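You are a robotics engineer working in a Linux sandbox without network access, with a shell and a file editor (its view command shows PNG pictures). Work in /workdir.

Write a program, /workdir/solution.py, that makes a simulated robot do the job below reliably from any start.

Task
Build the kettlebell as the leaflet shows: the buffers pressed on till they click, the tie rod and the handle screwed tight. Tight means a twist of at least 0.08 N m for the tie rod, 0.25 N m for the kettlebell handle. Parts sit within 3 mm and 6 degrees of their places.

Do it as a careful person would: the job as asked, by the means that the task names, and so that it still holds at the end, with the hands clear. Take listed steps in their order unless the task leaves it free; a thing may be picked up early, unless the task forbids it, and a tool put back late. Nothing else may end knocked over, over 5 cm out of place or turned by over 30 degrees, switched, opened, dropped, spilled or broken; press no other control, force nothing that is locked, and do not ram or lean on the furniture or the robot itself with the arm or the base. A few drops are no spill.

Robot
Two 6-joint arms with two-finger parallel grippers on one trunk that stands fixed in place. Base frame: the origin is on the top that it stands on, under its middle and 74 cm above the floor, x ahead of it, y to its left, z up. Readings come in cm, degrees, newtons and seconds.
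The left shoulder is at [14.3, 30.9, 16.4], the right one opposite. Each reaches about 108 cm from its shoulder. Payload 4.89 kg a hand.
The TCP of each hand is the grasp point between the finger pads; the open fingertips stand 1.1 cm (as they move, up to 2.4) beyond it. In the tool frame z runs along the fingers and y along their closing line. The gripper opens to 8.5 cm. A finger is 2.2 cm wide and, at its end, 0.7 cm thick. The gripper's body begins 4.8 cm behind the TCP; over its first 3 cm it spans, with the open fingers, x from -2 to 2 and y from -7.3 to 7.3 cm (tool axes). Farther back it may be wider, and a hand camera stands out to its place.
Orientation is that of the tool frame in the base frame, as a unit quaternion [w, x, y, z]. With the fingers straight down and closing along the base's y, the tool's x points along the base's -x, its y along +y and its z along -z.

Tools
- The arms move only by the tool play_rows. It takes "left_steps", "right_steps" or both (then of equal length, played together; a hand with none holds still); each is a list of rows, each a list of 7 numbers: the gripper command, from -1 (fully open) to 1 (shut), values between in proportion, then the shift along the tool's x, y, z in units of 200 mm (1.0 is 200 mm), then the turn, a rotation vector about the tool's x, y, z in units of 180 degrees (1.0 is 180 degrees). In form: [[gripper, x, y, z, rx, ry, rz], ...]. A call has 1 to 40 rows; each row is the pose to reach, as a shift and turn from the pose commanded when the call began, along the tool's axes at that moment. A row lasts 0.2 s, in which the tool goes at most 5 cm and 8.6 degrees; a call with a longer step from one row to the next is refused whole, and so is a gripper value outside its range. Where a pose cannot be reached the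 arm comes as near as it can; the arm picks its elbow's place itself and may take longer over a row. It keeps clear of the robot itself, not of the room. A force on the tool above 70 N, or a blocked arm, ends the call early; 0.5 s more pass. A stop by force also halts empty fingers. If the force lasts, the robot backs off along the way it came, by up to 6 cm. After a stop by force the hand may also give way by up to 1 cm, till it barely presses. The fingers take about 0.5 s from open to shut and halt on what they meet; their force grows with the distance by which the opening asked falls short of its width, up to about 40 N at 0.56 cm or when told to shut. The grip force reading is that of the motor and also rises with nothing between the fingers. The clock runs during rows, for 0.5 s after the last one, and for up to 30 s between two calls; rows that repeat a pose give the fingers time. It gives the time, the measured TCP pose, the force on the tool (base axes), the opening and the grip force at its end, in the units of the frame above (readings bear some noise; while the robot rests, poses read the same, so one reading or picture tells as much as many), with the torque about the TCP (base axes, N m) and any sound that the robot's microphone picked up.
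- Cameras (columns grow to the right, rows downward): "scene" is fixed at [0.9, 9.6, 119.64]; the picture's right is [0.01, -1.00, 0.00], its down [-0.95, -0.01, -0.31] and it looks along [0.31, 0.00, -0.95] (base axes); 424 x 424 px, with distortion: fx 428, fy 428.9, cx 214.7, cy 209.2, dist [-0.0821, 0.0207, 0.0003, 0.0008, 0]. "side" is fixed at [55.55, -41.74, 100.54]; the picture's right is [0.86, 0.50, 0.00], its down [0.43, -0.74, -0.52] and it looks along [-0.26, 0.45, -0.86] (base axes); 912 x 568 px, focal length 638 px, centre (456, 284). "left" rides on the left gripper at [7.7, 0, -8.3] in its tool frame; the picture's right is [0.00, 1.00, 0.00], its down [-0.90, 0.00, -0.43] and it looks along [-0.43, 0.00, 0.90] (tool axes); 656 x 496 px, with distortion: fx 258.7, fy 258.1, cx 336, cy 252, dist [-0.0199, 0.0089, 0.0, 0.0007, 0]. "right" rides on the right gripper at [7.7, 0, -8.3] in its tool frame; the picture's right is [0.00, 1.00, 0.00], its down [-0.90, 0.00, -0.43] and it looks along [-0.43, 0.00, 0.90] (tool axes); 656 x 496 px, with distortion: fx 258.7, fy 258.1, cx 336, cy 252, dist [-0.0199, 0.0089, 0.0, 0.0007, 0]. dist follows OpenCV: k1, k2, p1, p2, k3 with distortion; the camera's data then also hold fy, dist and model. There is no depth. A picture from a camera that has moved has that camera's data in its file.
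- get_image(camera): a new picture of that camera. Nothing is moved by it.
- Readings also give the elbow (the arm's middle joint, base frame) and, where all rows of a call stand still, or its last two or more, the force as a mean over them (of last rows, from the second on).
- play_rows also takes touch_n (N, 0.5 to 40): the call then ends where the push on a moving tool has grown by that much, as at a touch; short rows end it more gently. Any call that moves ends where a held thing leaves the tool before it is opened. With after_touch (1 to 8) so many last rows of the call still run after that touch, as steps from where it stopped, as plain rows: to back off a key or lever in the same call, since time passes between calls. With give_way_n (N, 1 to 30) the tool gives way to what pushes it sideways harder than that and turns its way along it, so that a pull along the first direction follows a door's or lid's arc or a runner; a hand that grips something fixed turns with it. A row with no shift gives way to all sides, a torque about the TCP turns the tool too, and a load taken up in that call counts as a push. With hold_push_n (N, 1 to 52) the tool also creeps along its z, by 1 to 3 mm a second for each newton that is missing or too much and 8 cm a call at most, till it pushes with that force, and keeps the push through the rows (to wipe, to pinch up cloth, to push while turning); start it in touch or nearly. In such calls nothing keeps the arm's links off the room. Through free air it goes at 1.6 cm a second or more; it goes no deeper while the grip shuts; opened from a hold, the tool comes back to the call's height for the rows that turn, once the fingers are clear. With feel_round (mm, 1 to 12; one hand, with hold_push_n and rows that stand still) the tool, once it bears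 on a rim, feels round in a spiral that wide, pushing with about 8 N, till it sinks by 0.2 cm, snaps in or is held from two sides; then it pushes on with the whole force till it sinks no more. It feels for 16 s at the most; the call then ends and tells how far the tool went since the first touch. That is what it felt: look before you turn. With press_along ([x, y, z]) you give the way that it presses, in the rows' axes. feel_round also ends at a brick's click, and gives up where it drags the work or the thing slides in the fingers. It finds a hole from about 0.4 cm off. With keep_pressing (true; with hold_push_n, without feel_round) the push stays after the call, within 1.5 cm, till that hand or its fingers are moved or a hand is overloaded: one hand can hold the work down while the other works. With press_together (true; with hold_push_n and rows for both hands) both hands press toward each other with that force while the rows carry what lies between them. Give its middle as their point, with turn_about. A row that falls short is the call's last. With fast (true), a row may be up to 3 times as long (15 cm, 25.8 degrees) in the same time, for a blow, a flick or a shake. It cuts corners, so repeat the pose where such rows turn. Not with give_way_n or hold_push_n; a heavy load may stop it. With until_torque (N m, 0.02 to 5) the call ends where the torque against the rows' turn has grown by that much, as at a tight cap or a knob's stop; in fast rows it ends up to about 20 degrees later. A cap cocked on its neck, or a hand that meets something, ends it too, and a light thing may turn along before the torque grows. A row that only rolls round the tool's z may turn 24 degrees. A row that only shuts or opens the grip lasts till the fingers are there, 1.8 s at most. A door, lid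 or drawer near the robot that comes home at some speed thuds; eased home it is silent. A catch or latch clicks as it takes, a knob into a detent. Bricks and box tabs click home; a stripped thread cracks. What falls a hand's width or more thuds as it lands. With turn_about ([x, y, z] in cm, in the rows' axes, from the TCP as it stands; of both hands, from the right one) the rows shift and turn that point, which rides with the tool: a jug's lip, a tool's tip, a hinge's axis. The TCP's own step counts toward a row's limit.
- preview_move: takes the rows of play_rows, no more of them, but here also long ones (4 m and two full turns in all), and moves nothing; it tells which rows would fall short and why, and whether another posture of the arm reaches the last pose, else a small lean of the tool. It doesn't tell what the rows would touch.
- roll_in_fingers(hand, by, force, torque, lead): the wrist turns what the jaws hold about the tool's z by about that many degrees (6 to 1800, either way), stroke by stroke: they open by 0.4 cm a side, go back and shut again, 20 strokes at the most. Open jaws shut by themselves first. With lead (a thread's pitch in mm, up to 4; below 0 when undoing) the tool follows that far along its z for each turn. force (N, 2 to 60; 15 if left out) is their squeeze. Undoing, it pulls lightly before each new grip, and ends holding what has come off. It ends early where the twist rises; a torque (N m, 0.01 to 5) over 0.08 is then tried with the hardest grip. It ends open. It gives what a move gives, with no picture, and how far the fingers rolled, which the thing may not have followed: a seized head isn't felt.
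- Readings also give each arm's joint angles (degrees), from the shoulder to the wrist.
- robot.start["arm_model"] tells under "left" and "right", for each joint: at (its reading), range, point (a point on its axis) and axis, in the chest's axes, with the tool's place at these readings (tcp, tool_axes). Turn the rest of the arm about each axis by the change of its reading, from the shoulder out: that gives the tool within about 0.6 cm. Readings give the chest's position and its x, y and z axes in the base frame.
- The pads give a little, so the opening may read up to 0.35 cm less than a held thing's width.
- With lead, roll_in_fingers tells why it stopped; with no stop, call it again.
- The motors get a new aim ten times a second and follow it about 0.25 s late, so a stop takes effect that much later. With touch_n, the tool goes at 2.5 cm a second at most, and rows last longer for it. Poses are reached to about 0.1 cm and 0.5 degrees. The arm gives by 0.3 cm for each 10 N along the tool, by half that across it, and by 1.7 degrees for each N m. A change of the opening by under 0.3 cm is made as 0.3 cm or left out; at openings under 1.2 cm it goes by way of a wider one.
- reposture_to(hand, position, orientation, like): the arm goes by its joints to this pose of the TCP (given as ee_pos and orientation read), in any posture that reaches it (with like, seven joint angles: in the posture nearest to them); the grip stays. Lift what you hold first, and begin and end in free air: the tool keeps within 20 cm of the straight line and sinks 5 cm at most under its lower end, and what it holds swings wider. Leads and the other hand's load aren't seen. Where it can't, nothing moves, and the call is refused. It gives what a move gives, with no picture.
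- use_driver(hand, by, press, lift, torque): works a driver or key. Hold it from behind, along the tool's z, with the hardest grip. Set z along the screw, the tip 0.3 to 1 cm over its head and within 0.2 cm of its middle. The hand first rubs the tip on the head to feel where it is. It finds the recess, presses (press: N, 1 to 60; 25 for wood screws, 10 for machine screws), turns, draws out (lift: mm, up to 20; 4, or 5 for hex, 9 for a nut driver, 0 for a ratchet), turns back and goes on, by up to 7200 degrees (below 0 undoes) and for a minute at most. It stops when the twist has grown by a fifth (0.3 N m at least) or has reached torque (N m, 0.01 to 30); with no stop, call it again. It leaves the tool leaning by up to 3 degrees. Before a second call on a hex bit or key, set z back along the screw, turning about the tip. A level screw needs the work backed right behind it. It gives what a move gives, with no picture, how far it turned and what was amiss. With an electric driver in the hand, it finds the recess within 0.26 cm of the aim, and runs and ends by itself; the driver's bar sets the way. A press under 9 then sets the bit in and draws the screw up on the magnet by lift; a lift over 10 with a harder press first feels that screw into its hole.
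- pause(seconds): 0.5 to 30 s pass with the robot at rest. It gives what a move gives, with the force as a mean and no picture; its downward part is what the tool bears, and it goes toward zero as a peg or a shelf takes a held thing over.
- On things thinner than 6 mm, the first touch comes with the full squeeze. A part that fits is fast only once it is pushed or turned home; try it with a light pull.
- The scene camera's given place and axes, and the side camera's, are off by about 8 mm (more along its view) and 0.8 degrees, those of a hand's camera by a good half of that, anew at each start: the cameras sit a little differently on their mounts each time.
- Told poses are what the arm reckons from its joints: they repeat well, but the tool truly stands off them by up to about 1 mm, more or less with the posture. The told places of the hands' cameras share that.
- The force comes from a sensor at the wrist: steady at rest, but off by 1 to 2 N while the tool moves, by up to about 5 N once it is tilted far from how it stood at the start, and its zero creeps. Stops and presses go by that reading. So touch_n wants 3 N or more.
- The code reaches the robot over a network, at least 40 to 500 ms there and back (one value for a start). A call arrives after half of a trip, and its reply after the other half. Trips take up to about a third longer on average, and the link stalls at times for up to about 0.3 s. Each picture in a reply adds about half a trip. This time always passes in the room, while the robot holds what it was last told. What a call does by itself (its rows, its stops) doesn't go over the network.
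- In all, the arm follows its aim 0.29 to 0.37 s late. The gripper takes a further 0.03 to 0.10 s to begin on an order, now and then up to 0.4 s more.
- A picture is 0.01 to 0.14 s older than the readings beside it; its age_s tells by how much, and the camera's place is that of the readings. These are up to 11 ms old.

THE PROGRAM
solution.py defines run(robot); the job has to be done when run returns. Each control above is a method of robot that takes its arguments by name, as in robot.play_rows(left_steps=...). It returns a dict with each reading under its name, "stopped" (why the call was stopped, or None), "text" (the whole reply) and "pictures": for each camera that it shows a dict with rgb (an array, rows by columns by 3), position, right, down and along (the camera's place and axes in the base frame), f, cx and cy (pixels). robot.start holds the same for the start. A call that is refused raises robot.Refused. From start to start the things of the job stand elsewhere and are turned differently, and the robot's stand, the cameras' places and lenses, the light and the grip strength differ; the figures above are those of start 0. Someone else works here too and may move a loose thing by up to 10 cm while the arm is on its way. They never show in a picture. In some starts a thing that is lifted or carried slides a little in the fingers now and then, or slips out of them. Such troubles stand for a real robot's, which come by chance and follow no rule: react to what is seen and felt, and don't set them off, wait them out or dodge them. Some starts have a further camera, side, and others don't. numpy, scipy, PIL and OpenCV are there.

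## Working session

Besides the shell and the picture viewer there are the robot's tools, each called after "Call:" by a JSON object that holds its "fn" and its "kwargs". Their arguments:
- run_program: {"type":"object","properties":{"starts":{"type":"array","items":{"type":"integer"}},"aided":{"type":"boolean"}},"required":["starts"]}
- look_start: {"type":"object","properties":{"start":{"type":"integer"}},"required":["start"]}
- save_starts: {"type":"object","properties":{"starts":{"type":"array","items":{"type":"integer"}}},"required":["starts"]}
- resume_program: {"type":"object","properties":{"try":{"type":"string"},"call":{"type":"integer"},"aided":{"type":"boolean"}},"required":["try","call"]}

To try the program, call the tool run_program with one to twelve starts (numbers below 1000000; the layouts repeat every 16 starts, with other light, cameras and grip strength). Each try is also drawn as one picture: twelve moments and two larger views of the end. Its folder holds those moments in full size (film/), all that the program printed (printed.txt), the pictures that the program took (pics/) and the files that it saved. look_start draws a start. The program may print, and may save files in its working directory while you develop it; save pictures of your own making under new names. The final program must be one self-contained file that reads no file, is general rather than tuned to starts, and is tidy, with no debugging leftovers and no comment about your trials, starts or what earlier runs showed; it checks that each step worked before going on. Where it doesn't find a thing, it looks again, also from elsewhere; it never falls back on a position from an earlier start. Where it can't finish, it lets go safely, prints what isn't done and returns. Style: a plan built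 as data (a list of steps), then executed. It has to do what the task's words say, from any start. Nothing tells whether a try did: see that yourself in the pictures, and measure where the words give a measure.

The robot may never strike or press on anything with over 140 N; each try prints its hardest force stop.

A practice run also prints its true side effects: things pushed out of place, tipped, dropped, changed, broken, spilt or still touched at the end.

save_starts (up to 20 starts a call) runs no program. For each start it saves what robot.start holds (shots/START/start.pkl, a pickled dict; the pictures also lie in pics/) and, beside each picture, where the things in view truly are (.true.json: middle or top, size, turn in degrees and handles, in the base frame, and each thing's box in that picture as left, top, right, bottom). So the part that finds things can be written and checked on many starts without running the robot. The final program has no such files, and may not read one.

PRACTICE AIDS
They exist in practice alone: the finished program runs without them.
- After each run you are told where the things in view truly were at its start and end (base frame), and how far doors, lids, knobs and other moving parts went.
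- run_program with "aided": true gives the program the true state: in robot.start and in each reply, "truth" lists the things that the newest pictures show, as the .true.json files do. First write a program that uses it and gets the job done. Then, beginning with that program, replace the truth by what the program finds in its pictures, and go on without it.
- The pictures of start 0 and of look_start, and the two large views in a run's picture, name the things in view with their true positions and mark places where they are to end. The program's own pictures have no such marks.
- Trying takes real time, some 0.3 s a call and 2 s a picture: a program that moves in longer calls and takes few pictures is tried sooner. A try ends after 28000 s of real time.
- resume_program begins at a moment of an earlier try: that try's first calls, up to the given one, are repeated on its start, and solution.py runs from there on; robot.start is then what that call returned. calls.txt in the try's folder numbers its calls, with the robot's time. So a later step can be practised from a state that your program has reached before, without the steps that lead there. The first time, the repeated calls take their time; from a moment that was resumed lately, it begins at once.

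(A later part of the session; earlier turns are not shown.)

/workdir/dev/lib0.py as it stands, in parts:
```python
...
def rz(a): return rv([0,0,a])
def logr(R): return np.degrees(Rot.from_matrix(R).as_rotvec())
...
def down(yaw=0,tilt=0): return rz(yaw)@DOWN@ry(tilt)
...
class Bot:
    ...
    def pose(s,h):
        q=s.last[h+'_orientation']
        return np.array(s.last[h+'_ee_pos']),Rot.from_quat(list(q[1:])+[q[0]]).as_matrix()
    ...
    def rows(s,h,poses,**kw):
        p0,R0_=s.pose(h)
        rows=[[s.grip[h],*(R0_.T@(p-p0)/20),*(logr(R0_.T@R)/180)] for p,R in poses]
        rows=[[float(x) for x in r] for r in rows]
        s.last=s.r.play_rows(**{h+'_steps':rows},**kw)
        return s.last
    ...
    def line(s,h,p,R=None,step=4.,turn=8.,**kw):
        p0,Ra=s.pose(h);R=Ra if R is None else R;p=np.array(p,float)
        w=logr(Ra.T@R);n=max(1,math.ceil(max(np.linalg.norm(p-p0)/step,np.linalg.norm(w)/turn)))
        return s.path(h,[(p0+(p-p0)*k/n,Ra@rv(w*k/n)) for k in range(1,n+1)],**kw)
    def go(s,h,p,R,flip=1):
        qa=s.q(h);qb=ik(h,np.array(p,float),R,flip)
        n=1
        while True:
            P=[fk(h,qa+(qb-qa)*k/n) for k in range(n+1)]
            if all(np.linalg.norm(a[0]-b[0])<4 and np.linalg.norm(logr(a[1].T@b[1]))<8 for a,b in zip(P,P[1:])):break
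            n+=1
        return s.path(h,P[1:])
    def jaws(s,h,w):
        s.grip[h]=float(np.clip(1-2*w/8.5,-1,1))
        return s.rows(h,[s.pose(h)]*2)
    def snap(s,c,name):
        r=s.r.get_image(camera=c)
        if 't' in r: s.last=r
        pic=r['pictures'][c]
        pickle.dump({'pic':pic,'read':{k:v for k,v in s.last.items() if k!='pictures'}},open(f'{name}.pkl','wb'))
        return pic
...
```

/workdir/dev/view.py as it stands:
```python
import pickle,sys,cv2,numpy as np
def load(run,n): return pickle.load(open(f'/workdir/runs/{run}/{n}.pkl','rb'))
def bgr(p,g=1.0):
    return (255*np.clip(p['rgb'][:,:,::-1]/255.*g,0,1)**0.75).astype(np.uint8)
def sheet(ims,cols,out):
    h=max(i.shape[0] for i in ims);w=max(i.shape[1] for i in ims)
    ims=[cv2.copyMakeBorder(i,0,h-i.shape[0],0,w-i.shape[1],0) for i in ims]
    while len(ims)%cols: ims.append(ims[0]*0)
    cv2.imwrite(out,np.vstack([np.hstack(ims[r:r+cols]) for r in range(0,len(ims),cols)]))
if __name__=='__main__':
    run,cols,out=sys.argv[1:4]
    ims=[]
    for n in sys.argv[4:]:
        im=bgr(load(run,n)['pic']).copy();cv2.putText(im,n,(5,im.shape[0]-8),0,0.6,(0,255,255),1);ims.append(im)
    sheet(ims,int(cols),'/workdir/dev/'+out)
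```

View /workdir/dev/a.png

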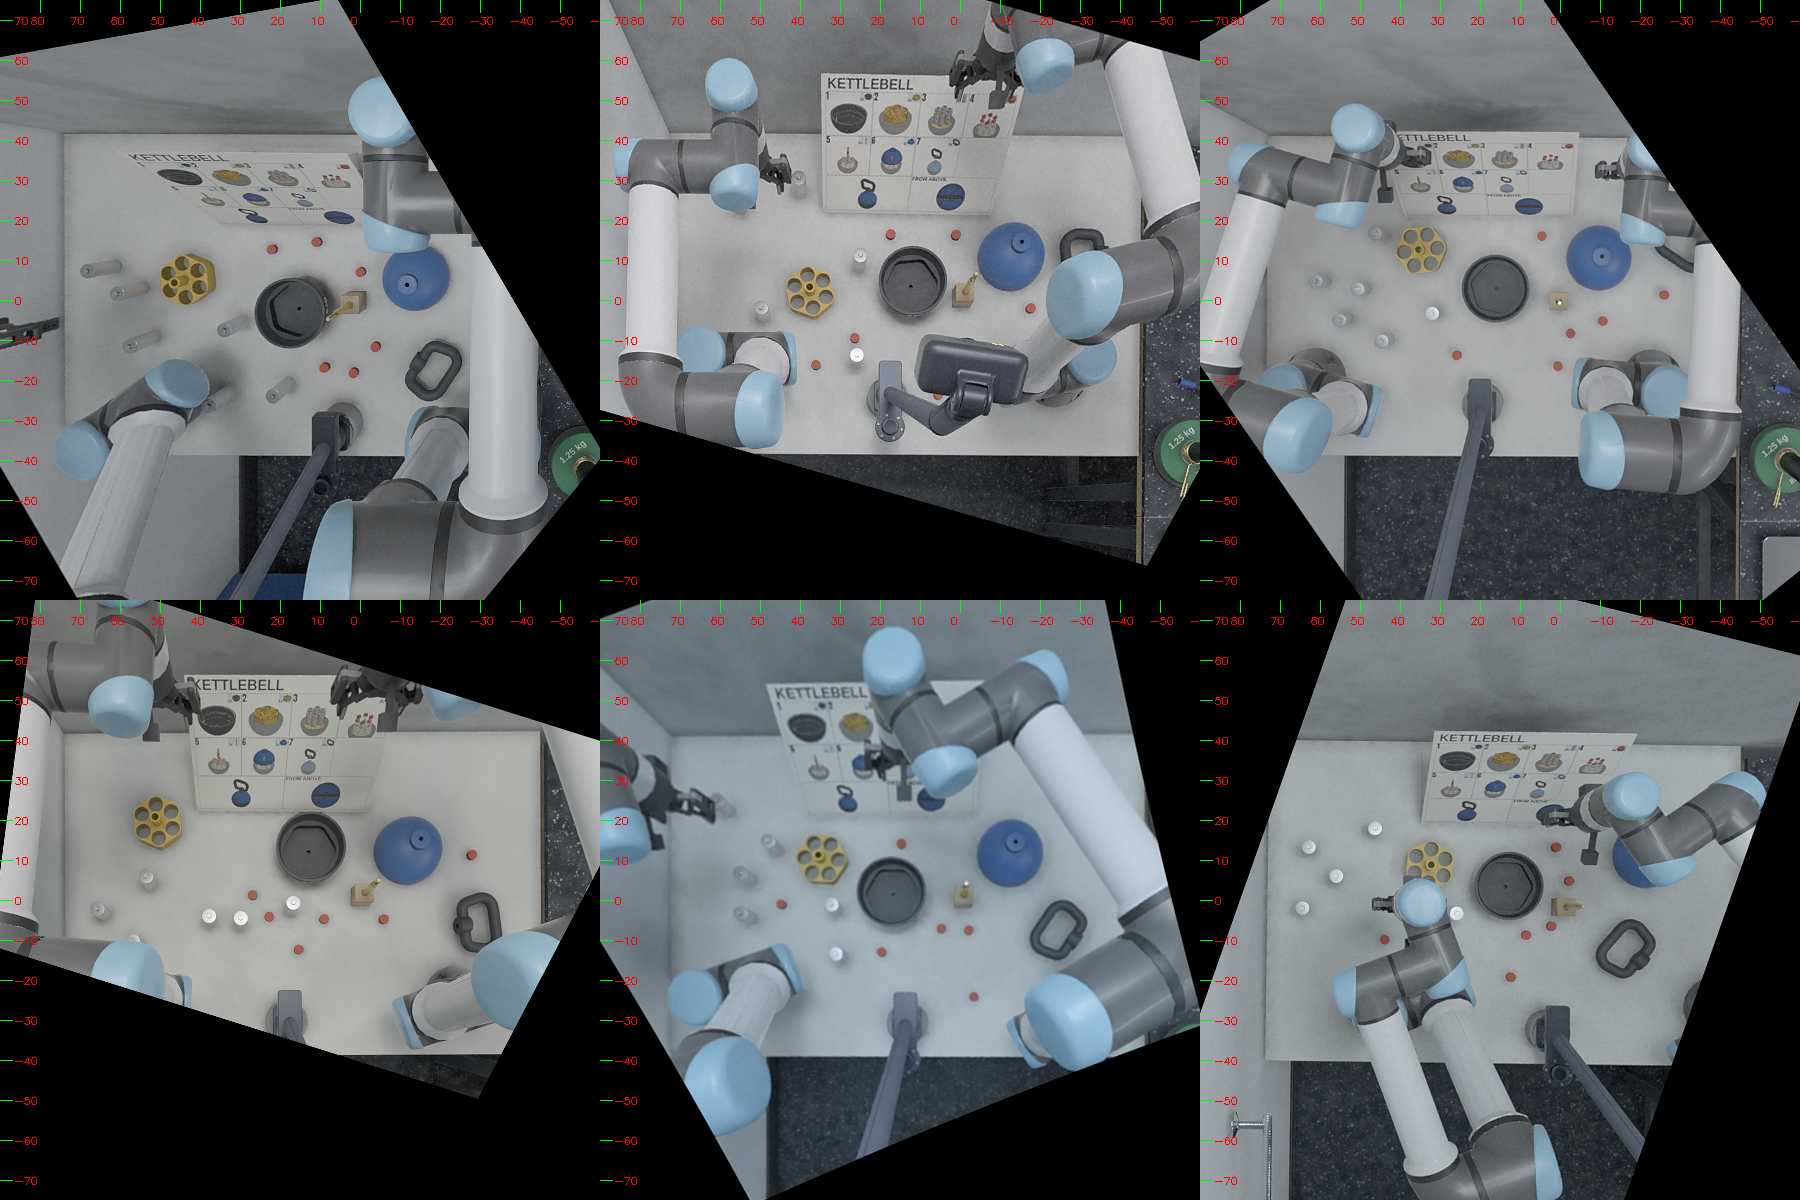

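```bash
cd /workdir; cat >> dev/lib0.py <<'E'
KEEP=('left_mean force','right_mean force')
def extra(L):
    return [l for l in L['text'].split('\n') if not l.startswith(('t:','left_','right_','chest','left joints','right joints'))]
def say(s,h,tag=''):
    L=s.last;p,R=s.pose(h)
    print(f"{tag} t={L['t']} {h[0]} p={p} z={R[:2,2]} yaw={math.degrees(math.atan2(-R[0,1],R[1,1])):.1f} F={L[h+'_force']} T={L[h+'_torque']} w={L[h+'_width']} g={L[h+'_grip_force']}", *extra(L))
Bot.say=say
def fine(s,h,p,R,n=2):
    for i in range(n):
        s.rows(h,[(np.array(p,float),R)]*2)
        a,B=s.pose(h)
        if np.linalg.norm(a-p)<.03 and np.linalg.norm(logr(B.T@R))<.2:break
Bot.fine=fine
def tr(b,name,near):
    T=[t for t in b.last.get('truth',[]) if t['name']==name]
    if T:
        t=min(T,key=lambda t:np.linalg.norm(np.array(t['centre'][:2])-near[:2]));print('   truth',t['name'],t['centre'],t['yaw'],t['tilt'],t['foot_top_z'])
E
cat > dev/e3.py <<'E'
def run(robot):
    b=Bot(robot);A=np.array
    b.go('right',[42,-40,32],down(0))
    h='left'
    def look(n,name,near):
        b.snap(h,n);b.last=robot.pause(seconds=.5);tr(b,name,near)
    c=A([39.15,20.37,0]);base=A([34.13,-.56,0])
    b.jaws(h,4.5)
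    b.go(h,c+[0,0,12],down(-35.3));b.say(h,'above')
    for i in range(4): b.fine(h,c+[0,0,12],down(-35.3),1);b.say(h,'fine')
    b.line(h,c+[0,0,5.8],down(-35.3));b.fine(h,c+[0,0,5.8],down(-35.3));b.say(h,'at')
    b.jaws(h,0);b.say(h,'grip')
    b.line(h,c+[0,0,14],down(-35.3));b.say(h,'lift');look('car_held','weight carrier',c)
    b.line(h,base+[0,0,14],down(-47.3));b.line(h,base+[0,0,11],down(-47.3));b.fine(h,base+[0,0,11],down(-47.3));b.say(h,'over');look('car_over','weight carrier',base)
    b.line(h,base+[0,0,7.7],down(-47.3),step=.3,touch_n=5);b.say(h,'in')
    b.jaws(h,3.5);b.say(h,'rel');b.line(h,base+[3,0,15],down(-47.3));look('car_in','weight carrier',base)
    W=[[30.23,32.93],[40.85,43.4],[44.45,35.1],[25.45,40.7]]
    for k,w in enumerate(W[:2]):
        w=A([*w,0]);a=12.7+60*k
        b.jaws(h,5.5)
        b.line(h,b.pose(h)[0]*[1,1,0]+[0,0,18]);b.go(h,w+[0,0,16],down(0));b.line(h,w+[0,0,7.7],down(0));b.fine(h,w+[0,0,7.7],down(0));b.say(h,'at');look(f'w{k}_at','steel weight',w)
        b.jaws(h,0);b.say(h,'grip')
        b.line(h,w+[0,0,20],down(0));b.say(h,'lift');look(f'w{k}_held','steel weight',w)
        t=base+rz(a)@[4.1,0,0];R=down(a-90)
        b.go(h,t+[0,0,20],R);b.line(h,t+[0,0,13.6],R);b.fine(h,t+[0,0,13.6],R);b.say(h,'over');look(f'w{k}_over','steel weight',t)
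        b.line(h,t+[0,0,9.6],R,step=.4,touch_n=5);b.say(h,'in')
        b.jaws(h,4.0);b.say(h,'rel');b.line(h,t+[0,0,15],R);look(f'w{k}_in','steel weight',t)
    for k,w in enumerate([[28.95,15.78]]):
        w=A([*w,0]);a=12.7+60*k
        b.jaws(h,4.5)
        b.line(h,b.pose(h)[0]*[1,1,0]+[0,0,18]);b.go(h,w+[0,0,16],down(0));b.line(h,w+[0,0,2.65],down(0));b.fine(h,w+[0,0,2.65],down(0));b.say(h,'at');look(f'b{k}_at','rubber buffer',w)
        b.jaws(h,0);b.say(h,'grip')
        b.line(h,w+[0,0,16],down(0));b.say(h,'lift');look(f'b{k}_held','rubber buffer',w)
        t=base+rz(a)@[4.1,0,0];R=down(a-90)
        b.go(h,t+[0,0,16],R);b.line(h,t+[0,0,13.2],R);b.fine(h,t+[0,0,13.2],R);b.say(h,'over');look(f'b{k}_over','rubber buffer',t)
        b.line(h,t+[0,0,11.5],R,step=.15,touch_n=4);b.say(h,'touch')
        for i in range(8):
            b.line(h,b.pose(h)[0]-[0,0,.15]);b.say(h,'push')
            if b.last[h+'_force'][2]>45:break
        b.line(h,b.pose(h)[0]+[0,0,.6]);b.say(h,'back')
        b.jaws(h,3.5);b.say(h,'rel');b.line(h,t+[0,0,16],R);look(f'b{k}_in','rubber buffer',t)
E
cat dev/lib0.py dev/e3.py > solution.py
```

```text
(no output)
```

Call:
{"fn": "run_program", "kwargs": {"starts": [9], "aided": true}}

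```text
start 9: the program ran to its end; ended at 132 s after 103 calls; force stops 0; side effects: none; picture: runs/005_start9/film.png
truly, at the start (base frame, cm): kettlebell base middle [34.1, -0.5, 3.3], turned -167.0 degrees; weight carrier middle [39.1, 20.4, 2.8], turned -95.0 degrees; steel weight middle [30.2, 32.9, 3.8], turned -140.0 degrees; steel weight middle [40.8, 43.4, 3.8], turned -20.0 degrees; steel weight middle [44.4, 35.1, 3.8], turned 68.0 degrees; steel weight middle [10.0, 16.4, 3.8], turned 54.0 degrees; steel weight middle [25.4, 40.7, 3.8], turned -52.0 degrees; steel weight middle [19.1, 10.7, 3.8], turned 179.0 degrees; top shell middle [41.5, -25.0, 5.0], turned -90.0 degrees; rubber buffer middle [47.8, 9.7, 0.6], turned -66.0 degrees; rubber buffer middle [37.9, -13.5, 0.6], turned -59.0 degrees; rubber buffer middle [14.1, -30.4, 0.6], turned 32.0 degrees; rubber buffer middle [28.9, 15.8, 0.6], turned -42.0 degrees; rubber buffer middle [20.3, -3.7, 0.6], turned 93.0 degrees; rubber buffer middle [24.6, -24.1, 0.6], turned -7.0 degrees; tie rod middle [30.5, -13.5, 8.2], turned -90.0 degrees
truly, at the end (base frame, cm): kettlebell base middle [34.1, -0.5, 3.3], turned -167.0 degrees; weight carrier middle [34.1, -0.5, 5.2], turned -107.0 degrees; steel weight middle [38.1, 0.4, 6.2], turned 143.0 degrees; steel weight middle [35.3, 3.3, 6.2], turned -37.0 degrees; steel weight middle [44.4, 35.1, 3.8], turned 68.0 degrees; steel weight middle [10.0, 16.4, 3.8], turned 54.0 degrees; steel weight middle [25.4, 40.7, 3.8], turned -52.0 degrees; steel weight middle [19.1, 10.7, 3.8], turned 179.0 degrees; top shell middle [41.5, -25.0, 5.0], turned -90.0 degrees; rubber buffer middle [47.8, 9.7, 0.6], turned -66.0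 degrees; rubber buffer middle [37.9, -13.5, 0.6], turned -59.0 degrees; rubber buffer middle [14.1, -30.4, 0.6], turned 32.0 degrees; rubber buffer middle [38.1, 0.4, 9.9], turned -119.0 degrees; rubber buffer middle [20.3, -3.7, 0.6], turned 93.0 degrees; rubber buffer middle [24.6, -24.1, 0.6], turned -7.0 degrees; tie rod middle [30.5, -13.5, 8.2], turned -90.0 degrees
 the force on the tool changed by as much as was asked; the commanded pose now lies on the row's line, as far along as the tool got
rel t=92.2 l p=[35.34  3.37 10.1 ] z=[-0.001 -0.004] yaw=-17.1 F=[0.2, -0.7, -0.3] T=[0.09, 0.03, 0.01] w=4.05 g=0.0
   truth steel weight [35.3, 3.3, 6.2] -37.0 0 [2.4, 9.9]
at t=102.6 l p=[28.95 15.75  2.66] z=[0.002 0.002] yaw=-0.3 F=[-0.4, 0.2, -0.9] T=[-0.04, -0.07, 0.01] w=4.53 g=0.0
   truth rubber buffer [28.9, 15.8, 0.6] -42.0 0 [0.0, 1.2]
grip t=105.6 l p=[28.95 15.75  2.67] z=[ 0.002 -0.   ] yaw=-0.3 F=[-0.4, 0.2, -0.1] T=[-0.04, -0.05, 0.01] w=2.0 g=40.6
lift t=107.2 l p=[28.96 15.81 16.  ] z=[-0.002 -0.   ] yaw=0.1 F=[-0.2, 0.4, -1.3] T=[-0.07, -0.04, -0.01] w=2.0 g=40.8
   truth rubber buffer [28.9, 15.9, 13.9] -41.0 0 [13.3, 14.5]
over t=114.8 l p=[38.1   0.37 13.24] z=[-0.008 -0.007] yaw=-77.4 F=[-0.3, 0.0, -1.1] T=[-0.02, -0.03, 0.0] w=2.39 g=41.1
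   truth rubber buffer [38.0, 0.4, 11.2] -119.0 1 [10.5, 11.8]
touch t=118.9 l p=[38.1   0.35 12.13] z=[0.004 0.002] yaw=-77.4 F=[0.1, 1.4, 0.8] T=[-0.24, -0.04, 0.0] w=2.39 g=40.4 stopped in row 10 (left hand): the force on the tool changed by as much as was asked; the commanded pose now lies on the row's line, as far along as the tool got
push t=119.9 l p=[38.1   0.34 12.13] z=[0.004 0.002] yaw=-77.4 F=[-0.4, 1.5, 2.8] T=[-0.2, -0.06, 0.0] w=2.39 g=40.9
push t=120.8 l p=[38.12  0.34 12.12] z=[0.004 0.002] yaw=-77.4 F=[-1.1, 2.5, 7.6] T=[-0.2, 0.0, 0.01] w=2.39 g=40.8
push t=121.8 l p=[38.14  0.33 12.12] z=[0.004 0.002] yaw=-77.4 F=[-1.5, 3.0, 10.0] T=[-0.18, 0.01, 0.0] w=2.39 g=40.9
push t=122.8 l p=[38.2   0.32 12.11] z=[0.004 0.002] yaw=-77.4 F=[-2.6, 3.7, 15.2] T=[-0.15, 0.05, 0.0] w=2.39 g=41.0
push t=123.8 l p=[38.22  0.3  12.11] z=[0.004 0.002] yaw=-77.4 F=[-3.2, 3.9, 17.8] T=[-0.11, 0.08, 0.0] w=2.39 g=41.3
push t=124.7 l p=[38.19  0.31 12.09] z=[0.006 0.001] yaw=-77.4 F=[-2.4, 4.6, 21.9] T=[-0.07, 0.05, 0.0] w=2.39 g=40.8
push t=125.7 l p=[38.23  0.29 12.07] z=[0.006 0.001] yaw=-77.4 F=[-5.2, 4.3, 24.0] T=[-0.08, -0.09, 0.0] w=2.39 g=41.1 heard: snap
push t=126.7 l p=[38.18  0.34 11.9 ] z=[0.007 0.002] yaw=-77.4 F=[-2.9, 4.3, 24.4] T=[0.02, 0.05, 0.0] w=2.39 g=40.7
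back t=127.6 l p=[38.18  0.34 11.9 ] z=[0.006 0.001] yaw=-77.4 F=[-1.9, 1.3, 9.6] T=[0.04, -0.03, -0.01] w=2.39 g=40.1
rel t=129.4 l p=[38.17  0.35 11.9 ] z=[0.003 0.   ] yaw=-77.4 F=[-0.4, 0.1, -0.2] T=[-0.01, -0.05, 0.0] w=3.47 g=0.1
   truth rubber buffer [38.1, 0.4, 9.9] -119.0 0 [9.3, 10.5]
```

```bash
cd /workdir; head -42 runs/005_start9/printed.txt | cut -c1-230; python3 dev/view.py 005_start9 3 a.png car_held car_over car_in w0_held w1_over w1_in b0_held b0_over b0_in
```

```text
above t=7.7 l p=[39.13 20.39 11.98] z=[0.004 0.005] yaw=-35.2 F=[-0.5, 1.2, -0.3] T=[-0.16, -0.08, 0.02] w=4.53 g=0.1
fine t=8.8 l p=[39.12 20.35 12.05] z=[-0.008 -0.006] yaw=-35.2 F=[-0.4, 1.3, -0.6] T=[-0.17, -0.05, 0.02] w=4.53 g=0.0
fine t=10.0 l p=[39.23 20.34 12.03] z=[0.001 0.002] yaw=-35.7 F=[0.3, 1.0, -0.8] T=[-0.14, 0.05, 0.0] w=4.53 g=0.1
fine t=11.2 l p=[39.14 20.34 11.94] z=[0.001 0.002] yaw=-35.2 F=[-0.2, 0.2, -1.1] T=[-0.02, -0.03, 0.03] w=4.53 g=0.0
fine t=12.4 l p=[39.15 20.46 12.01] z=[0.001 0.002] yaw=-35.2 F=[-0.8, 0.8, -0.9] T=[-0.13, -0.1, 0.01] w=4.53 g=0.0
at t=15.9 l p=[39.19 20.42  5.7 ] z=[0.003 0.001] yaw=-35.7 F=[-0.6, 1.0, -0.2] T=[-0.16, -0.09, 0.01] w=4.53 g=0.1
grip t=17.8 l p=[39.17 20.4   5.71] z=[ 0.001 -0.004] yaw=-35.6 F=[0.1, 0.2, -0.5] T=[-0.04, 0.01, 0.01] w=2.6 g=40.3
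lift t=19.2 l p=[39.1  20.39 14.1 ] z=[-0.005 -0.003] yaw=-35.2 F=[-0.1, -0.1, -3.2] T=[0.02, -0.03, 0.02] w=2.6 g=40.3
   truth weight carrier [39.0, 20.4, 11.2] -94.0 0 [8.3, 14.0]
over t=25.9 l p=[34.08 -0.6  10.91] z=[-0.001 -0.002] yaw=-47.0 F=[0.2, 1.3, -2.0] T=[-0.19, 0.03, 0.02] w=2.6 g=40.8
   truth weight carrier [34.0, -0.6, 8.0] -106.0 0 [5.2, 10.8]
in t=29.1 l p=[34.16 -0.61 10.05] z=[-0.001 -0.002] yaw=-47.0 F=[0.0, 0.5, -2.5] T=[-0.07, -0.02, -0.03] w=2.6 g=40.0 stopped in row 5 (left hand): the force on the tool changed by as much as was asked; the commanded pose now lies
rel t=30.5 l p=[34.17 -0.61 10.05] z=[-0.001 -0.002] yaw=-47.0 F=[1.0, 0.3, -1.7] T=[-0.04, 0.12, -0.03] w=3.52 g=0.0
   truth weight carrier [34.0, -0.5, 5.2] -107.0 0 [2.4, 8.0]
at t=42.3 l p=[30.28 32.99  7.76] z=[-0.002 -0.004] yaw=0.0 F=[-0.4, -0.3, -0.6] T=[0.04, -0.07, 0.0] w=5.52 g=0.1
   truth steel weight [30.2, 32.9, 3.8] -140.0 0 [0.0, 7.5]
grip t=45.7 l p=[30.26 32.98  7.76] z=[0. 0.] yaw=-0.0 F=[0.4, 0.2, -0.8] T=[-0.04, 0.1, 0.01] w=3.36 g=40.5
lift t=47.3 l p=[30.15 32.91 20.01] z=[-0.002 -0.002] yaw=0.0 F=[-0.1, 0.3, -6.4] T=[-0.02, -0.03, -0.03] w=3.36 g=39.9
   truth steel weight [30.1, 32.9, 16.0] -140.0 0 [12.2, 19.7]
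over t=55.5 l p=[38.08  0.41 13.61] z=[-0.001 -0.002] yaw=-77.2 F=[-0.5, 0.6, -5.8] T=[-0.11, -0.1, 0.01] w=3.36 g=40.4
   truth steel weight [38.0, 0.5, 9.6] 143.0 0 [5.8, 13.3]
in t=60.2 l p=[38.19  0.34 10.19] z=[-0.001 -0.002] yaw=-77.2 F=[-0.3, 0.0, -3.6] T=[-0.04, -0.03, 0.01] w=3.36 g=40.4 stopped in row 11 (left hand): the force on the tool changed by as much as was asked; the commanded pose now li
rel t=61.5 l p=[38.19  0.34 10.19] z=[-0.001 -0.002] yaw=-77.2 F=[-0.2, 0.3, -0.6] T=[-0.07, -0.04, -0.01] w=4.0 g=0.0
   truth steel weight [38.1, 0.4, 6.2] 143.0 0 [2.4, 9.9]
at t=73.8 l p=[40.78 43.4   7.68] z=[0.004 0.006] yaw=-0.2 F=[-0.3, 0.4, -0.7] T=[-0.05, -0.05, 0.01] w=5.52 g=0.0
   truth steel weight [40.8, 43.4, 3.8] -20.0 0 [0.0, 7.5]
grip t=76.6 l p=[40.78 43.41  7.69] z=[-0.006  0.006] yaw=-0.2 F=[-1.0, -0.3, 0.1] T=[-0.12, 0.05, -0.01] w=3.4 g=40.3
lift t=78.1 l p=[40.84 43.51 19.99] z=[ 0.002 -0.006] yaw=-0.2 F=[-0.1, 0.3, -6.5] T=[-0.06, -0.04, 0.01] w=3.4 g=40.4
   truth steel weight [40.9, 43.5, 16.0] -20.0 1 [12.2, 19.8]
over t=86.5 l p=[35.36  3.29 13.6 ] z=[-0.009 -0.003] yaw=-17.6 F=[0.2, 0.2, -5.3] T=[-0.02, 0.03, -0.01] w=3.4 g=41.1
   truth steel weight [35.3, 3.3, 9.6] -38.0 1 [5.9, 13.4]
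in t=91.0 l p=[35.34  3.37 10.11] z=[-0.001 -0.006] yaw=-17.1 F=[-0.3, -0.1, -5.2] T=[-0.03, -0.05, 0.01] w=3.4 g=41.2 stopped in row 11 (left hand): the force on the tool changed by as much as was asked; the commanded pose now li
rel t=92.2 l p=[35.34  3.37 10.1 ] z=[-0.001 -0.004] yaw=-17.1 F=[0.2, -0.7, -0.3] T=[0.09, 0.03, 0.01] w=4.05 g=0.0
   truth steel weight [35.3, 3.3, 6.2] -37.0 0 [2.4, 9.9]
at t=102.6 l p=[28.95 15.75  2.66] z=[0.002 0.002] yaw=-0.3 F=[-0.4, 0.2, -0.9] T=[-0.04, -0.07, 0.01] w=4.53 g=0.0
   truth rubber buffer [28.9, 15.8, 0.6] -42.0 0 [0.0, 1.2]
grip t=105.6 l p=[28.95 15.75  2.67] z=[ 0.002 -0.   ] yaw=-0.3 F=[-0.4, 0.2, -0.1] T=[-0.04, -0.05, 0.01] w=2.0 g=40.6
lift t=107.2 l p=[28.96 15.81 16.  ] z=[-0.002 -0.   ] yaw=0.1 F=[-0.2, 0.4, -1.3] T=[-0.07, -0.04, -0.01] w=2.0 g=40.8
   truth rubber buffer [28.9, 15.9, 13.9] -41.0 0 [13.3, 14.5]
over t=114.8 l p=[38.1   0.37 13.24] z=[-0.008 -0.007] yaw=-77.4 F=[-0.3, 0.0, -1.1] T=[-0.02, -0.03, 0.0] w=2.39 g=41.1
   truth rubber buffer [38.0, 0.4, 11.2] -119.0 1 [10.5, 11.8]
touch t=118.9 l p=[38.1   0.35 12.13] z=[0.004 0.002] yaw=-77.4 F=[0.1, 1.4, 0.8] T=[-0.24, -0.04, 0.0] w=2.39 g=40.4 stopped in row 10 (left hand): the force on the tool changed by as much as was asked; the commanded pose now lie
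```

View /workdir/dev/a.png

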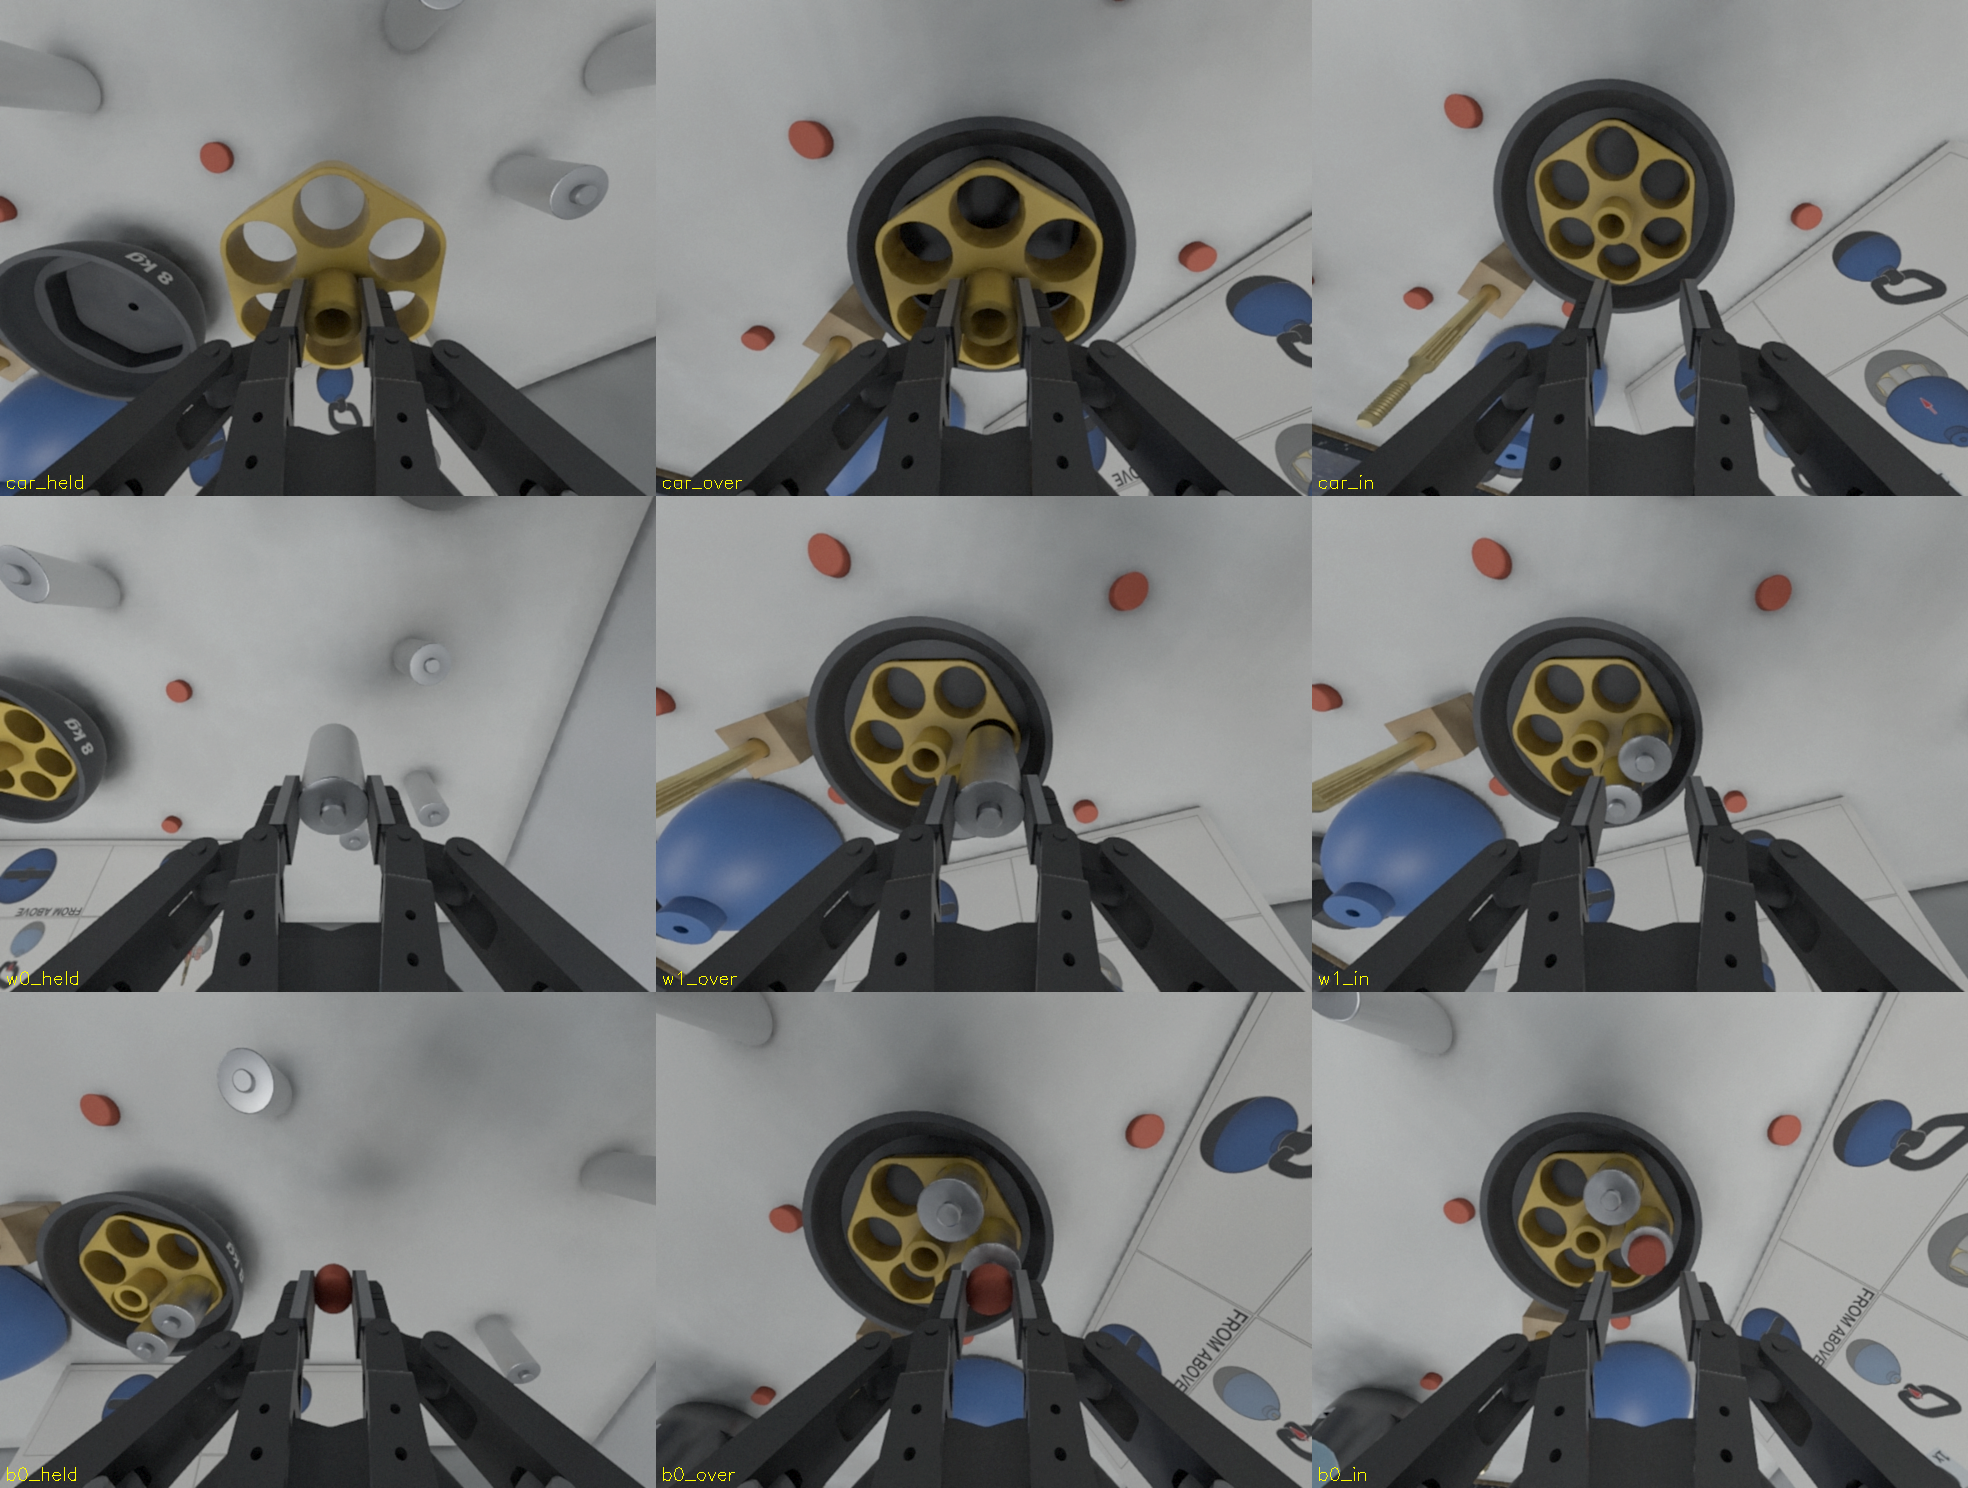

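```bash
cd /workdir; cat > dev/e4.py <<'E'
def run(robot):
    b=Bot(robot);A=np.array
    b.grip['left']=0.2
    def look(n,name,near,c=None):
        b.snap(c or h,n);b.last=robot.pause(seconds=.5);tr(b,name,near)
    b.line('left',b.pose('left')[0]+[0,0,10]);b.go('left',[40,35,32],down(0))
    h='right'
    c=A([30.42,-13.58,0]);base=A([34.06,-.60,0])
    b.jaws(h,4)
    b.go(h,c+[0,0,28],down(30));b.line(h,c+[0,0,13.6],down(30));b.say(h,'at')
    b.jaws(h,0);b.say(h,'grip');look('rod_grip','tie rod',c)
    b.line(h,c+[0,0,27],down(30));b.say(h,'lift');look('rod_held','tie rod',c);look('rod_side','tie rod',c,'side')
    b.line(h,base+[0,0,27],down(30));b.line(h,base+[0,0,22.4],down(30));b.say(h,'over');look('rod_over','tie rod',base)
    b.line(h,base+[0,0,13.5],down(30),step=.6,touch_n=5);b.say(h,'in');look('rod_in','tie rod',base)
    b.jaws(h,2.5);b.say(h,'rel');look('rod_rel','tie rod',base)
    for i in range(4):
        b.last=robot.roll_in_fingers(hand=h,by=1080,force=15,torque=0.14,lead=1.5);b.say(h,'roll');look(f'rod_r{i}','tie rod',base)
        if b.last['stopped'] or 'twist' in ' '.join(extra(b.last)):break
E
cat dev/lib0.py dev/e4.py > solution.py
```

```text
(no output)
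```

Call:
{"fn": "resume_program", "kwargs": {"try": "005_start9", "call": 103, "aided": true}}

```text
start 9: the program ran to its end; ended at 330 s after 35 calls; force stops 0; side effects: none; picture: runs/006_start9/film.png
truly, at the start (base frame, cm): kettlebell base middle [34.1, -0.5, 3.3], turned -167.0 degrees; weight carrier middle [39.1, 20.4, 2.8], turned -95.0 degrees; steel weight middle [30.2, 32.9, 3.8], turned -140.0 degrees; steel weight middle [40.8, 43.4, 3.8], turned -20.0 degrees; steel weight middle [44.4, 35.1, 3.8], turned 68.0 degrees; steel weight middle [10.0, 16.4, 3.8], turned 54.0 degrees; steel weight middle [25.4, 40.7, 3.8], turned -52.0 degrees; steel weight middle [19.1, 10.7, 3.8], turned 179.0 degrees; top shell middle [41.5, -25.0, 5.0], turned -90.0 degrees; rubber buffer middle [47.8, 9.7, 0.6], turned -66.0 degrees; rubber buffer middle [37.9, -13.5, 0.6], turned -59.0 degrees; rubber buffer middle [14.1, -30.4, 0.6], turned 32.0 degrees; rubber buffer middle [28.9, 15.8, 0.6], turned -42.0 degrees; rubber buffer middle [20.3, -3.7, 0.6], turned 93.0 degrees; rubber buffer middle [24.6, -24.1, 0.6], turned -7.0 degrees; tie rod middle [30.5, -13.5, 8.2], turned -90.0 degrees
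truly, at the end (base frame, cm): kettlebell base middle [34.1, -0.5, 3.3], turned -167.0 degrees; weight carrier middle [34.1, -0.5, 5.2], turned -107.0 degrees; steel weight middle [38.1, 0.4, 6.2], turned 143.0 degrees; steel weight middle [35.3, 3.3, 6.2], turned -37.0 degrees; steel weight middle [44.4, 35.1, 3.8], turned 68.0 degrees; steel weight middle [10.0, 16.4, 3.8], turned 54.0 degrees; steel weight middle [25.4, 40.7, 3.8], turned -52.0 degrees; steel weight middle [19.1, 10.7, 3.8], turned 179.0 degrees; top shell middle [41.5, -25.0, 5.0], turned -90.0 degrees; rubber buffer middle [47.8, 9.7, 0.6], turned -66.0 degrees; rubber buffer middle [37.9, -13.5, 0.6], turned -59.0 degrees; rubber buffer middle [14.1, -30.4, 0.6], turned 32.0 degrees; rubber buffer middle [38.1, 0.4, 9.9], turned -119.0 degrees; rubber buffer middle [20.3, -3.7, 0.6], turned 93.0 degrees; rubber buffer middle [24.6, -24.1, 0.6], turned -7.0 degrees; tie rod middle [34.1, -0.5, 9.2], turned -89.0 degrees
at t=142.0 r p=[ 30.3  -13.66  13.55] z=[-0.004  0.001] yaw=30.3 F=[0.5, -0.5, 0.7] T=[0.07, 0.06, 0.0] w=4.0 g=0.1
grip t=143.6 r p=[ 30.36 -13.64  13.63] z=[-0.003  0.003] yaw=30.2 F=[0.0, -0.1, 0.7] T=[-0.03, -0.04, 0.0] w=1.47 g=40.7
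   truth tie rod [30.5, -13.5, 8.2] -90.0 0 [0.2, 16.1]
lift t=146.8 r p=[ 30.42 -13.58  27.  ] z=[-0.005  0.003] yaw=30.2 F=[-0.1, 0.2, -1.7] T=[-0.02, -0.03, -0.01] w=1.47 g=40.5
   truth tie rod [30.5, -13.4, 21.5] -90.0 0 [13.6, 29.5]
   truth tie rod [30.5, -13.4, 21.5] -90.0 0 [13.6, 29.5]
over t=152.5 r p=[34.02 -0.66 22.4 ] z=[-0.003 -0.003] yaw=30.3 F=[-0.1, -0.4, -1.6] T=[0.05, -0.01, 0.01] w=1.47 g=41.0
   truth tie rod [34.1, -0.5, 16.9] -90.0 1 [9.0, 24.9]
in t=157.8 r p=[33.98 -0.65 15.55] z=[-0.003  0.005] yaw=30.2 F=[-0.4, -0.2, -1.7] T=[-0.03, -0.05, 0.0] w=1.47 g=41.2 stopped in row 13 (right hand): the force on the tool changed by as much as was asked; the commanded pose now lies on the row's line, as far along as the tool got
   truth tie rod [34.1, -0.5, 10.1] -89.0 0 [2.1, 18.0]
rel t=161.0 r p=[33.98 -0.65 15.55] z=[-0.003  0.003] yaw=30.2 F=[-0.3, 0.2, 0.6] T=[-0.02, -0.06, 0.0] w=2.53 g=0.1
   truth tie rod [34.1, -0.5, 10.1] -89.0 0 [2.1, 18.0]
roll t=223.3 r p=[34.05 -0.53 15.06] z=[0.015 0.01 ] yaw=-110.1 F=[0.2, -0.2, 0.4] T=[0.04, 0.02, 0.0] w=2.39 g=0.0 fingers rolled: 1040.0 strokes: 7
   truth tie rod [34.1, -0.5, 9.6] -49.0 0 [1.7, 17.6]
roll t=293.3 r p=[34.01 -0.61 14.57] z=[0.015 0.003] yaw=-110.5 F=[0.1, -0.5, 0.2] T=[0.07, -0.01, -0.01] w=2.39 g=0.0 fingers rolled: 1080.0 strokes: 7
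   truth tie rod [34.1, -0.5, 9.2] -47.0 0 [1.2, 17.1]
roll t=315.6 r p=[34.02 -0.58 14.52] z=[0.011 0.009] yaw=79.6 F=[-0.7, -0.5, 0.2] T=[0.09, -0.11, -0.02] w=2.39 g=0.0 fingers rolled: 46.0 strokes: 2 stopped: the twist at the wrist rose to the torque asked for
   truth tie rod [34.1, -0.5, 9.2] -86.0 0 [1.2, 17.1]
roll t=328.3 r p=[34.03 -0.59 14.52] z=[0.005 0.006] yaw=74.9 F=[0.2, -0.3, 0.1] T=[0.06, 0.03, -0.01] w=2.28 g=0.1 fingers rolled: 1.0 strokes: 2 stopped: the twist at the wrist rose to the torque asked for
   truth tie rod [34.1, -0.5, 9.2] -89.0 0 [1.2, 17.1]
```

```bash
cd /workdir; tail -4 runs/006_start9/calls.txt; cat > dev/e5.py <<'E'
def run(robot):
    b=Bot(robot);A=np.array
    h='right';base=A([34.06,-.60,0])
    b.grip[h]=0.4
    b.line(h,base+[0,0,14.52],down(60));b.last=robot.pause(seconds=1);b.say(h,'pre')
    b.jaws(h,0);b.say(h,'grip')
    for i in range(30):
        p,R=b.pose(h)
        b.line(h,p,R@rz(2 if i<12 else 5));b.say(h,'turn');tr(b,'tie rod',base)
E
cat dev/lib0.py dev/e5.py > solution.py
```

```text
135 317.1 s pause
136 328.3 s roll_in_fingers
137 328.5 s get_image
138 329.8 s pause
```

Call:
{"fn": "resume_program", "kwargs": {"try": "006_start9", "call": 138, "aided": true}}

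```text
start 9: the program ran to its end; ended at 363 s after 33 calls; force stops 0; side effects: kb rod is still touched; picture: runs/007_start9/film.png
truly, at the start (base frame, cm): kettlebell base middle [34.1, -0.5, 3.3], turned -167.0 degrees; weight carrier middle [39.1, 20.4, 2.8], turned -95.0 degrees; steel weight middle [30.2, 32.9, 3.8], turned -140.0 degrees; steel weight middle [40.8, 43.4, 3.8], turned -20.0 degrees; steel weight middle [44.4, 35.1, 3.8], turned 68.0 degrees; steel weight middle [10.0, 16.4, 3.8], turned 54.0 degrees; steel weight middle [25.4, 40.7, 3.8], turned -52.0 degrees; steel weight middle [19.1, 10.7, 3.8], turned 179.0 degrees; top shell middle [41.5, -25.0, 5.0], turned -90.0 degrees; rubber buffer middle [47.8, 9.7, 0.6], turned -66.0 degrees; rubber buffer middle [37.9, -13.5, 0.6], turned -59.0 degrees; rubber buffer middle [14.1, -30.4, 0.6], turned 32.0 degrees; rubber buffer middle [28.9, 15.8, 0.6], turned -42.0 degrees; rubber buffer middle [20.3, -3.7, 0.6], turned 93.0 degrees; rubber buffer middle [24.6, -24.1, 0.6], turned -7.0 degrees; tie rod middle [30.5, -13.5, 8.2], turned -90.0 degrees
truly, at the end (base frame, cm): kettlebell base middle [34.1, -0.5, 3.3], turned -167.0 degrees; weight carrier middle [34.1, -0.5, 5.2], turned -108.0 degrees; steel weight middle [38.1, 0.4, 6.2], turned 143.0 degrees; steel weight middle [35.3, 3.3, 6.2], turned -37.0 degrees; steel weight middle [44.4, 35.1, 3.8], turned 68.0 degrees; steel weight middle [10.0, 16.4, 3.8], turned 54.0 degrees; steel weight middle [25.4, 40.7, 3.8], turned -52.0 degrees; steel weight middle [19.1, 10.7, 3.8], turned 179.0 degrees; top shell middle [41.5, -25.0, 5.0], turned -90.0 degrees; rubber buffer middle [47.8, 9.7, 0.6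], turned -66.0 degrees; rubber buffer middle [37.9, -13.5, 0.6], turned -59.0 degrees; rubber buffer middle [14.1, -30.4, 0.6], turned 32.0 degrees; rubber buffer middle [38.1, 0.4, 9.9], turned -119.0 degrees; rubber buffer middle [20.3, -3.7, 0.6], turned 93.0 degrees; rubber buffer middle [24.6, -24.1, 0.6], turned -7.0 degrees; tie rod middle [34.1, -0.5, 9.2], turned -89.0 degrees
 g=41.0
   truth tie rod [34.1, -0.5, 9.2] -89.0 0 [1.2, 17.1]
turn t=350.5 r p=[34.02 -0.59 14.51] z=[-0.002 -0.   ] yaw=11.5 F=[0.1, -0.2, 0.5] T=[0.06, 0.02, 0.22] w=1.47 g=41.0
   truth tie rod [34.1, -0.5, 9.2] -89.0 0 [1.2, 17.1]
turn t=351.4 r p=[34.01 -0.59 14.51] z=[-0.002 -0.   ] yaw=6.4 F=[0.1, -0.1, 0.5] T=[0.02, 0.02, 0.19] w=1.47 g=40.7
   truth tie rod [34.1, -0.5, 9.2] -89.0 0 [1.2, 17.1]
turn t=352.4 r p=[34.01 -0.58 14.51] z=[-0.002 -0.   ] yaw=1.5 F=[0.4, -0.3, 0.1] T=[0.07, 0.06, 0.15] w=1.47 g=40.8
   truth tie rod [34.1, -0.5, 9.2] -89.0 0 [1.2, 17.1]
turn t=353.4 r p=[34.04 -0.58 14.51] z=[-0.002  0.   ] yaw=-3.6 F=[0.5, -0.1, 0.2] T=[0.07, -0.02, 0.09] w=1.47 g=40.6
   truth tie rod [34.1, -0.5, 9.2] -89.0 0 [1.2, 17.1]
turn t=354.3 r p=[34.03 -0.58 14.51] z=[-0.002  0.   ] yaw=-8.9 F=[-0.1, -0.4, 0.2] T=[0.08, -0.01, 0.04] w=1.47 g=40.5
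   truth tie rod [34.1, -0.5, 9.2] -89.0 0 [1.2, 17.1]
turn t=355.3 r p=[34.03 -0.57 14.51] z=[-0.002  0.   ] yaw=-13.6 F=[0.2, -0.1, 0.2] T=[0.05, 0.01, 0.12] w=1.45 g=40.4
   truth tie rod [34.1, -0.5, 9.2] -89.0 0 [1.2, 17.1]
turn t=356.3 r p=[34.02 -0.57 14.51] z=[-0.002  0.   ] yaw=-18.4 F=[0.0, -0.3, 0.6] T=[0.06, -0.02, 0.23] w=1.47 g=41.1
   truth tie rod [34.1, -0.5, 9.2] -89.0 0 [1.2, 17.1]
turn t=357.2 r p=[34.02 -0.56 14.5 ] z=[-0.002  0.   ] yaw=-23.4 F=[0.3, -0.3, 0.3] T=[0.07, 0.04, 0.19] w=1.47 g=40.7
   truth tie rod [34.1, -0.5, 9.2] -89.0 0 [1.2, 17.1]
turn t=358.2 r p=[34.05 -0.58 14.5 ] z=[-0.002  0.   ] yaw=-28.6 F=[0.5, -1.0, 0.3] T=[0.09, -0.04, 0.11] w=1.47 g=41.1
   truth tie rod [34.1, -0.5, 9.2] -89.0 0 [1.2, 17.1]
turn t=359.2 r p=[34.05 -0.58 14.5 ] z=[-0.003  0.003] yaw=-33.7 F=[0.0, -0.7, 0.3] T=[0.14, -0.02, 0.08] w=1.47 g=40.9
   truth tie rod [34.1, -0.5, 9.2] -89.0 0 [1.2, 17.1]
turn t=360.1 r p=[34.05 -0.58 14.5 ] z=[-0.003  0.003] yaw=-38.6 F=[0.4, 0.0, 0.6] T=[0.01, 0.03, 0.05] w=1.47 g=40.6
   truth tie rod [34.1, -0.5, 9.2] -89.0 0 [1.2, 17.1]
turn t=361.1 r p=[34.05 -0.57 14.5 ] z=[-0.003  0.003] yaw=-43.5 F=[0.0, -0.3, 0.0] T=[0.07, -0.01, 0.11] w=1.45 g=40.7
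   truth tie rod [34.1, -0.5, 9.2] -89.0 0 [1.2, 17.1]
turn t=362.1 r p=[34.05 -0.57 14.5 ] z=[-0.001  0.003] yaw=-48.4 F=[-0.1, -0.3, 0.3] T=[0.09, -0.03, 0.22] w=1.47 g=40.8
   truth tie rod [34.1, -0.5, 9.2] -89.0 0 [1.2, 17.1]
turn t=363.0 r p=[34.04 -0.56 14.5 ] z=[0.    0.004] yaw=-53.3 F=[-0.2, -0.3, 0.5] T=[0.06, -0.06, 0.18] w=1.47 g=40.5
   truth tie rod [34.1, -0.5, 9.2] -89.0 0 [1.2, 17.1]
```

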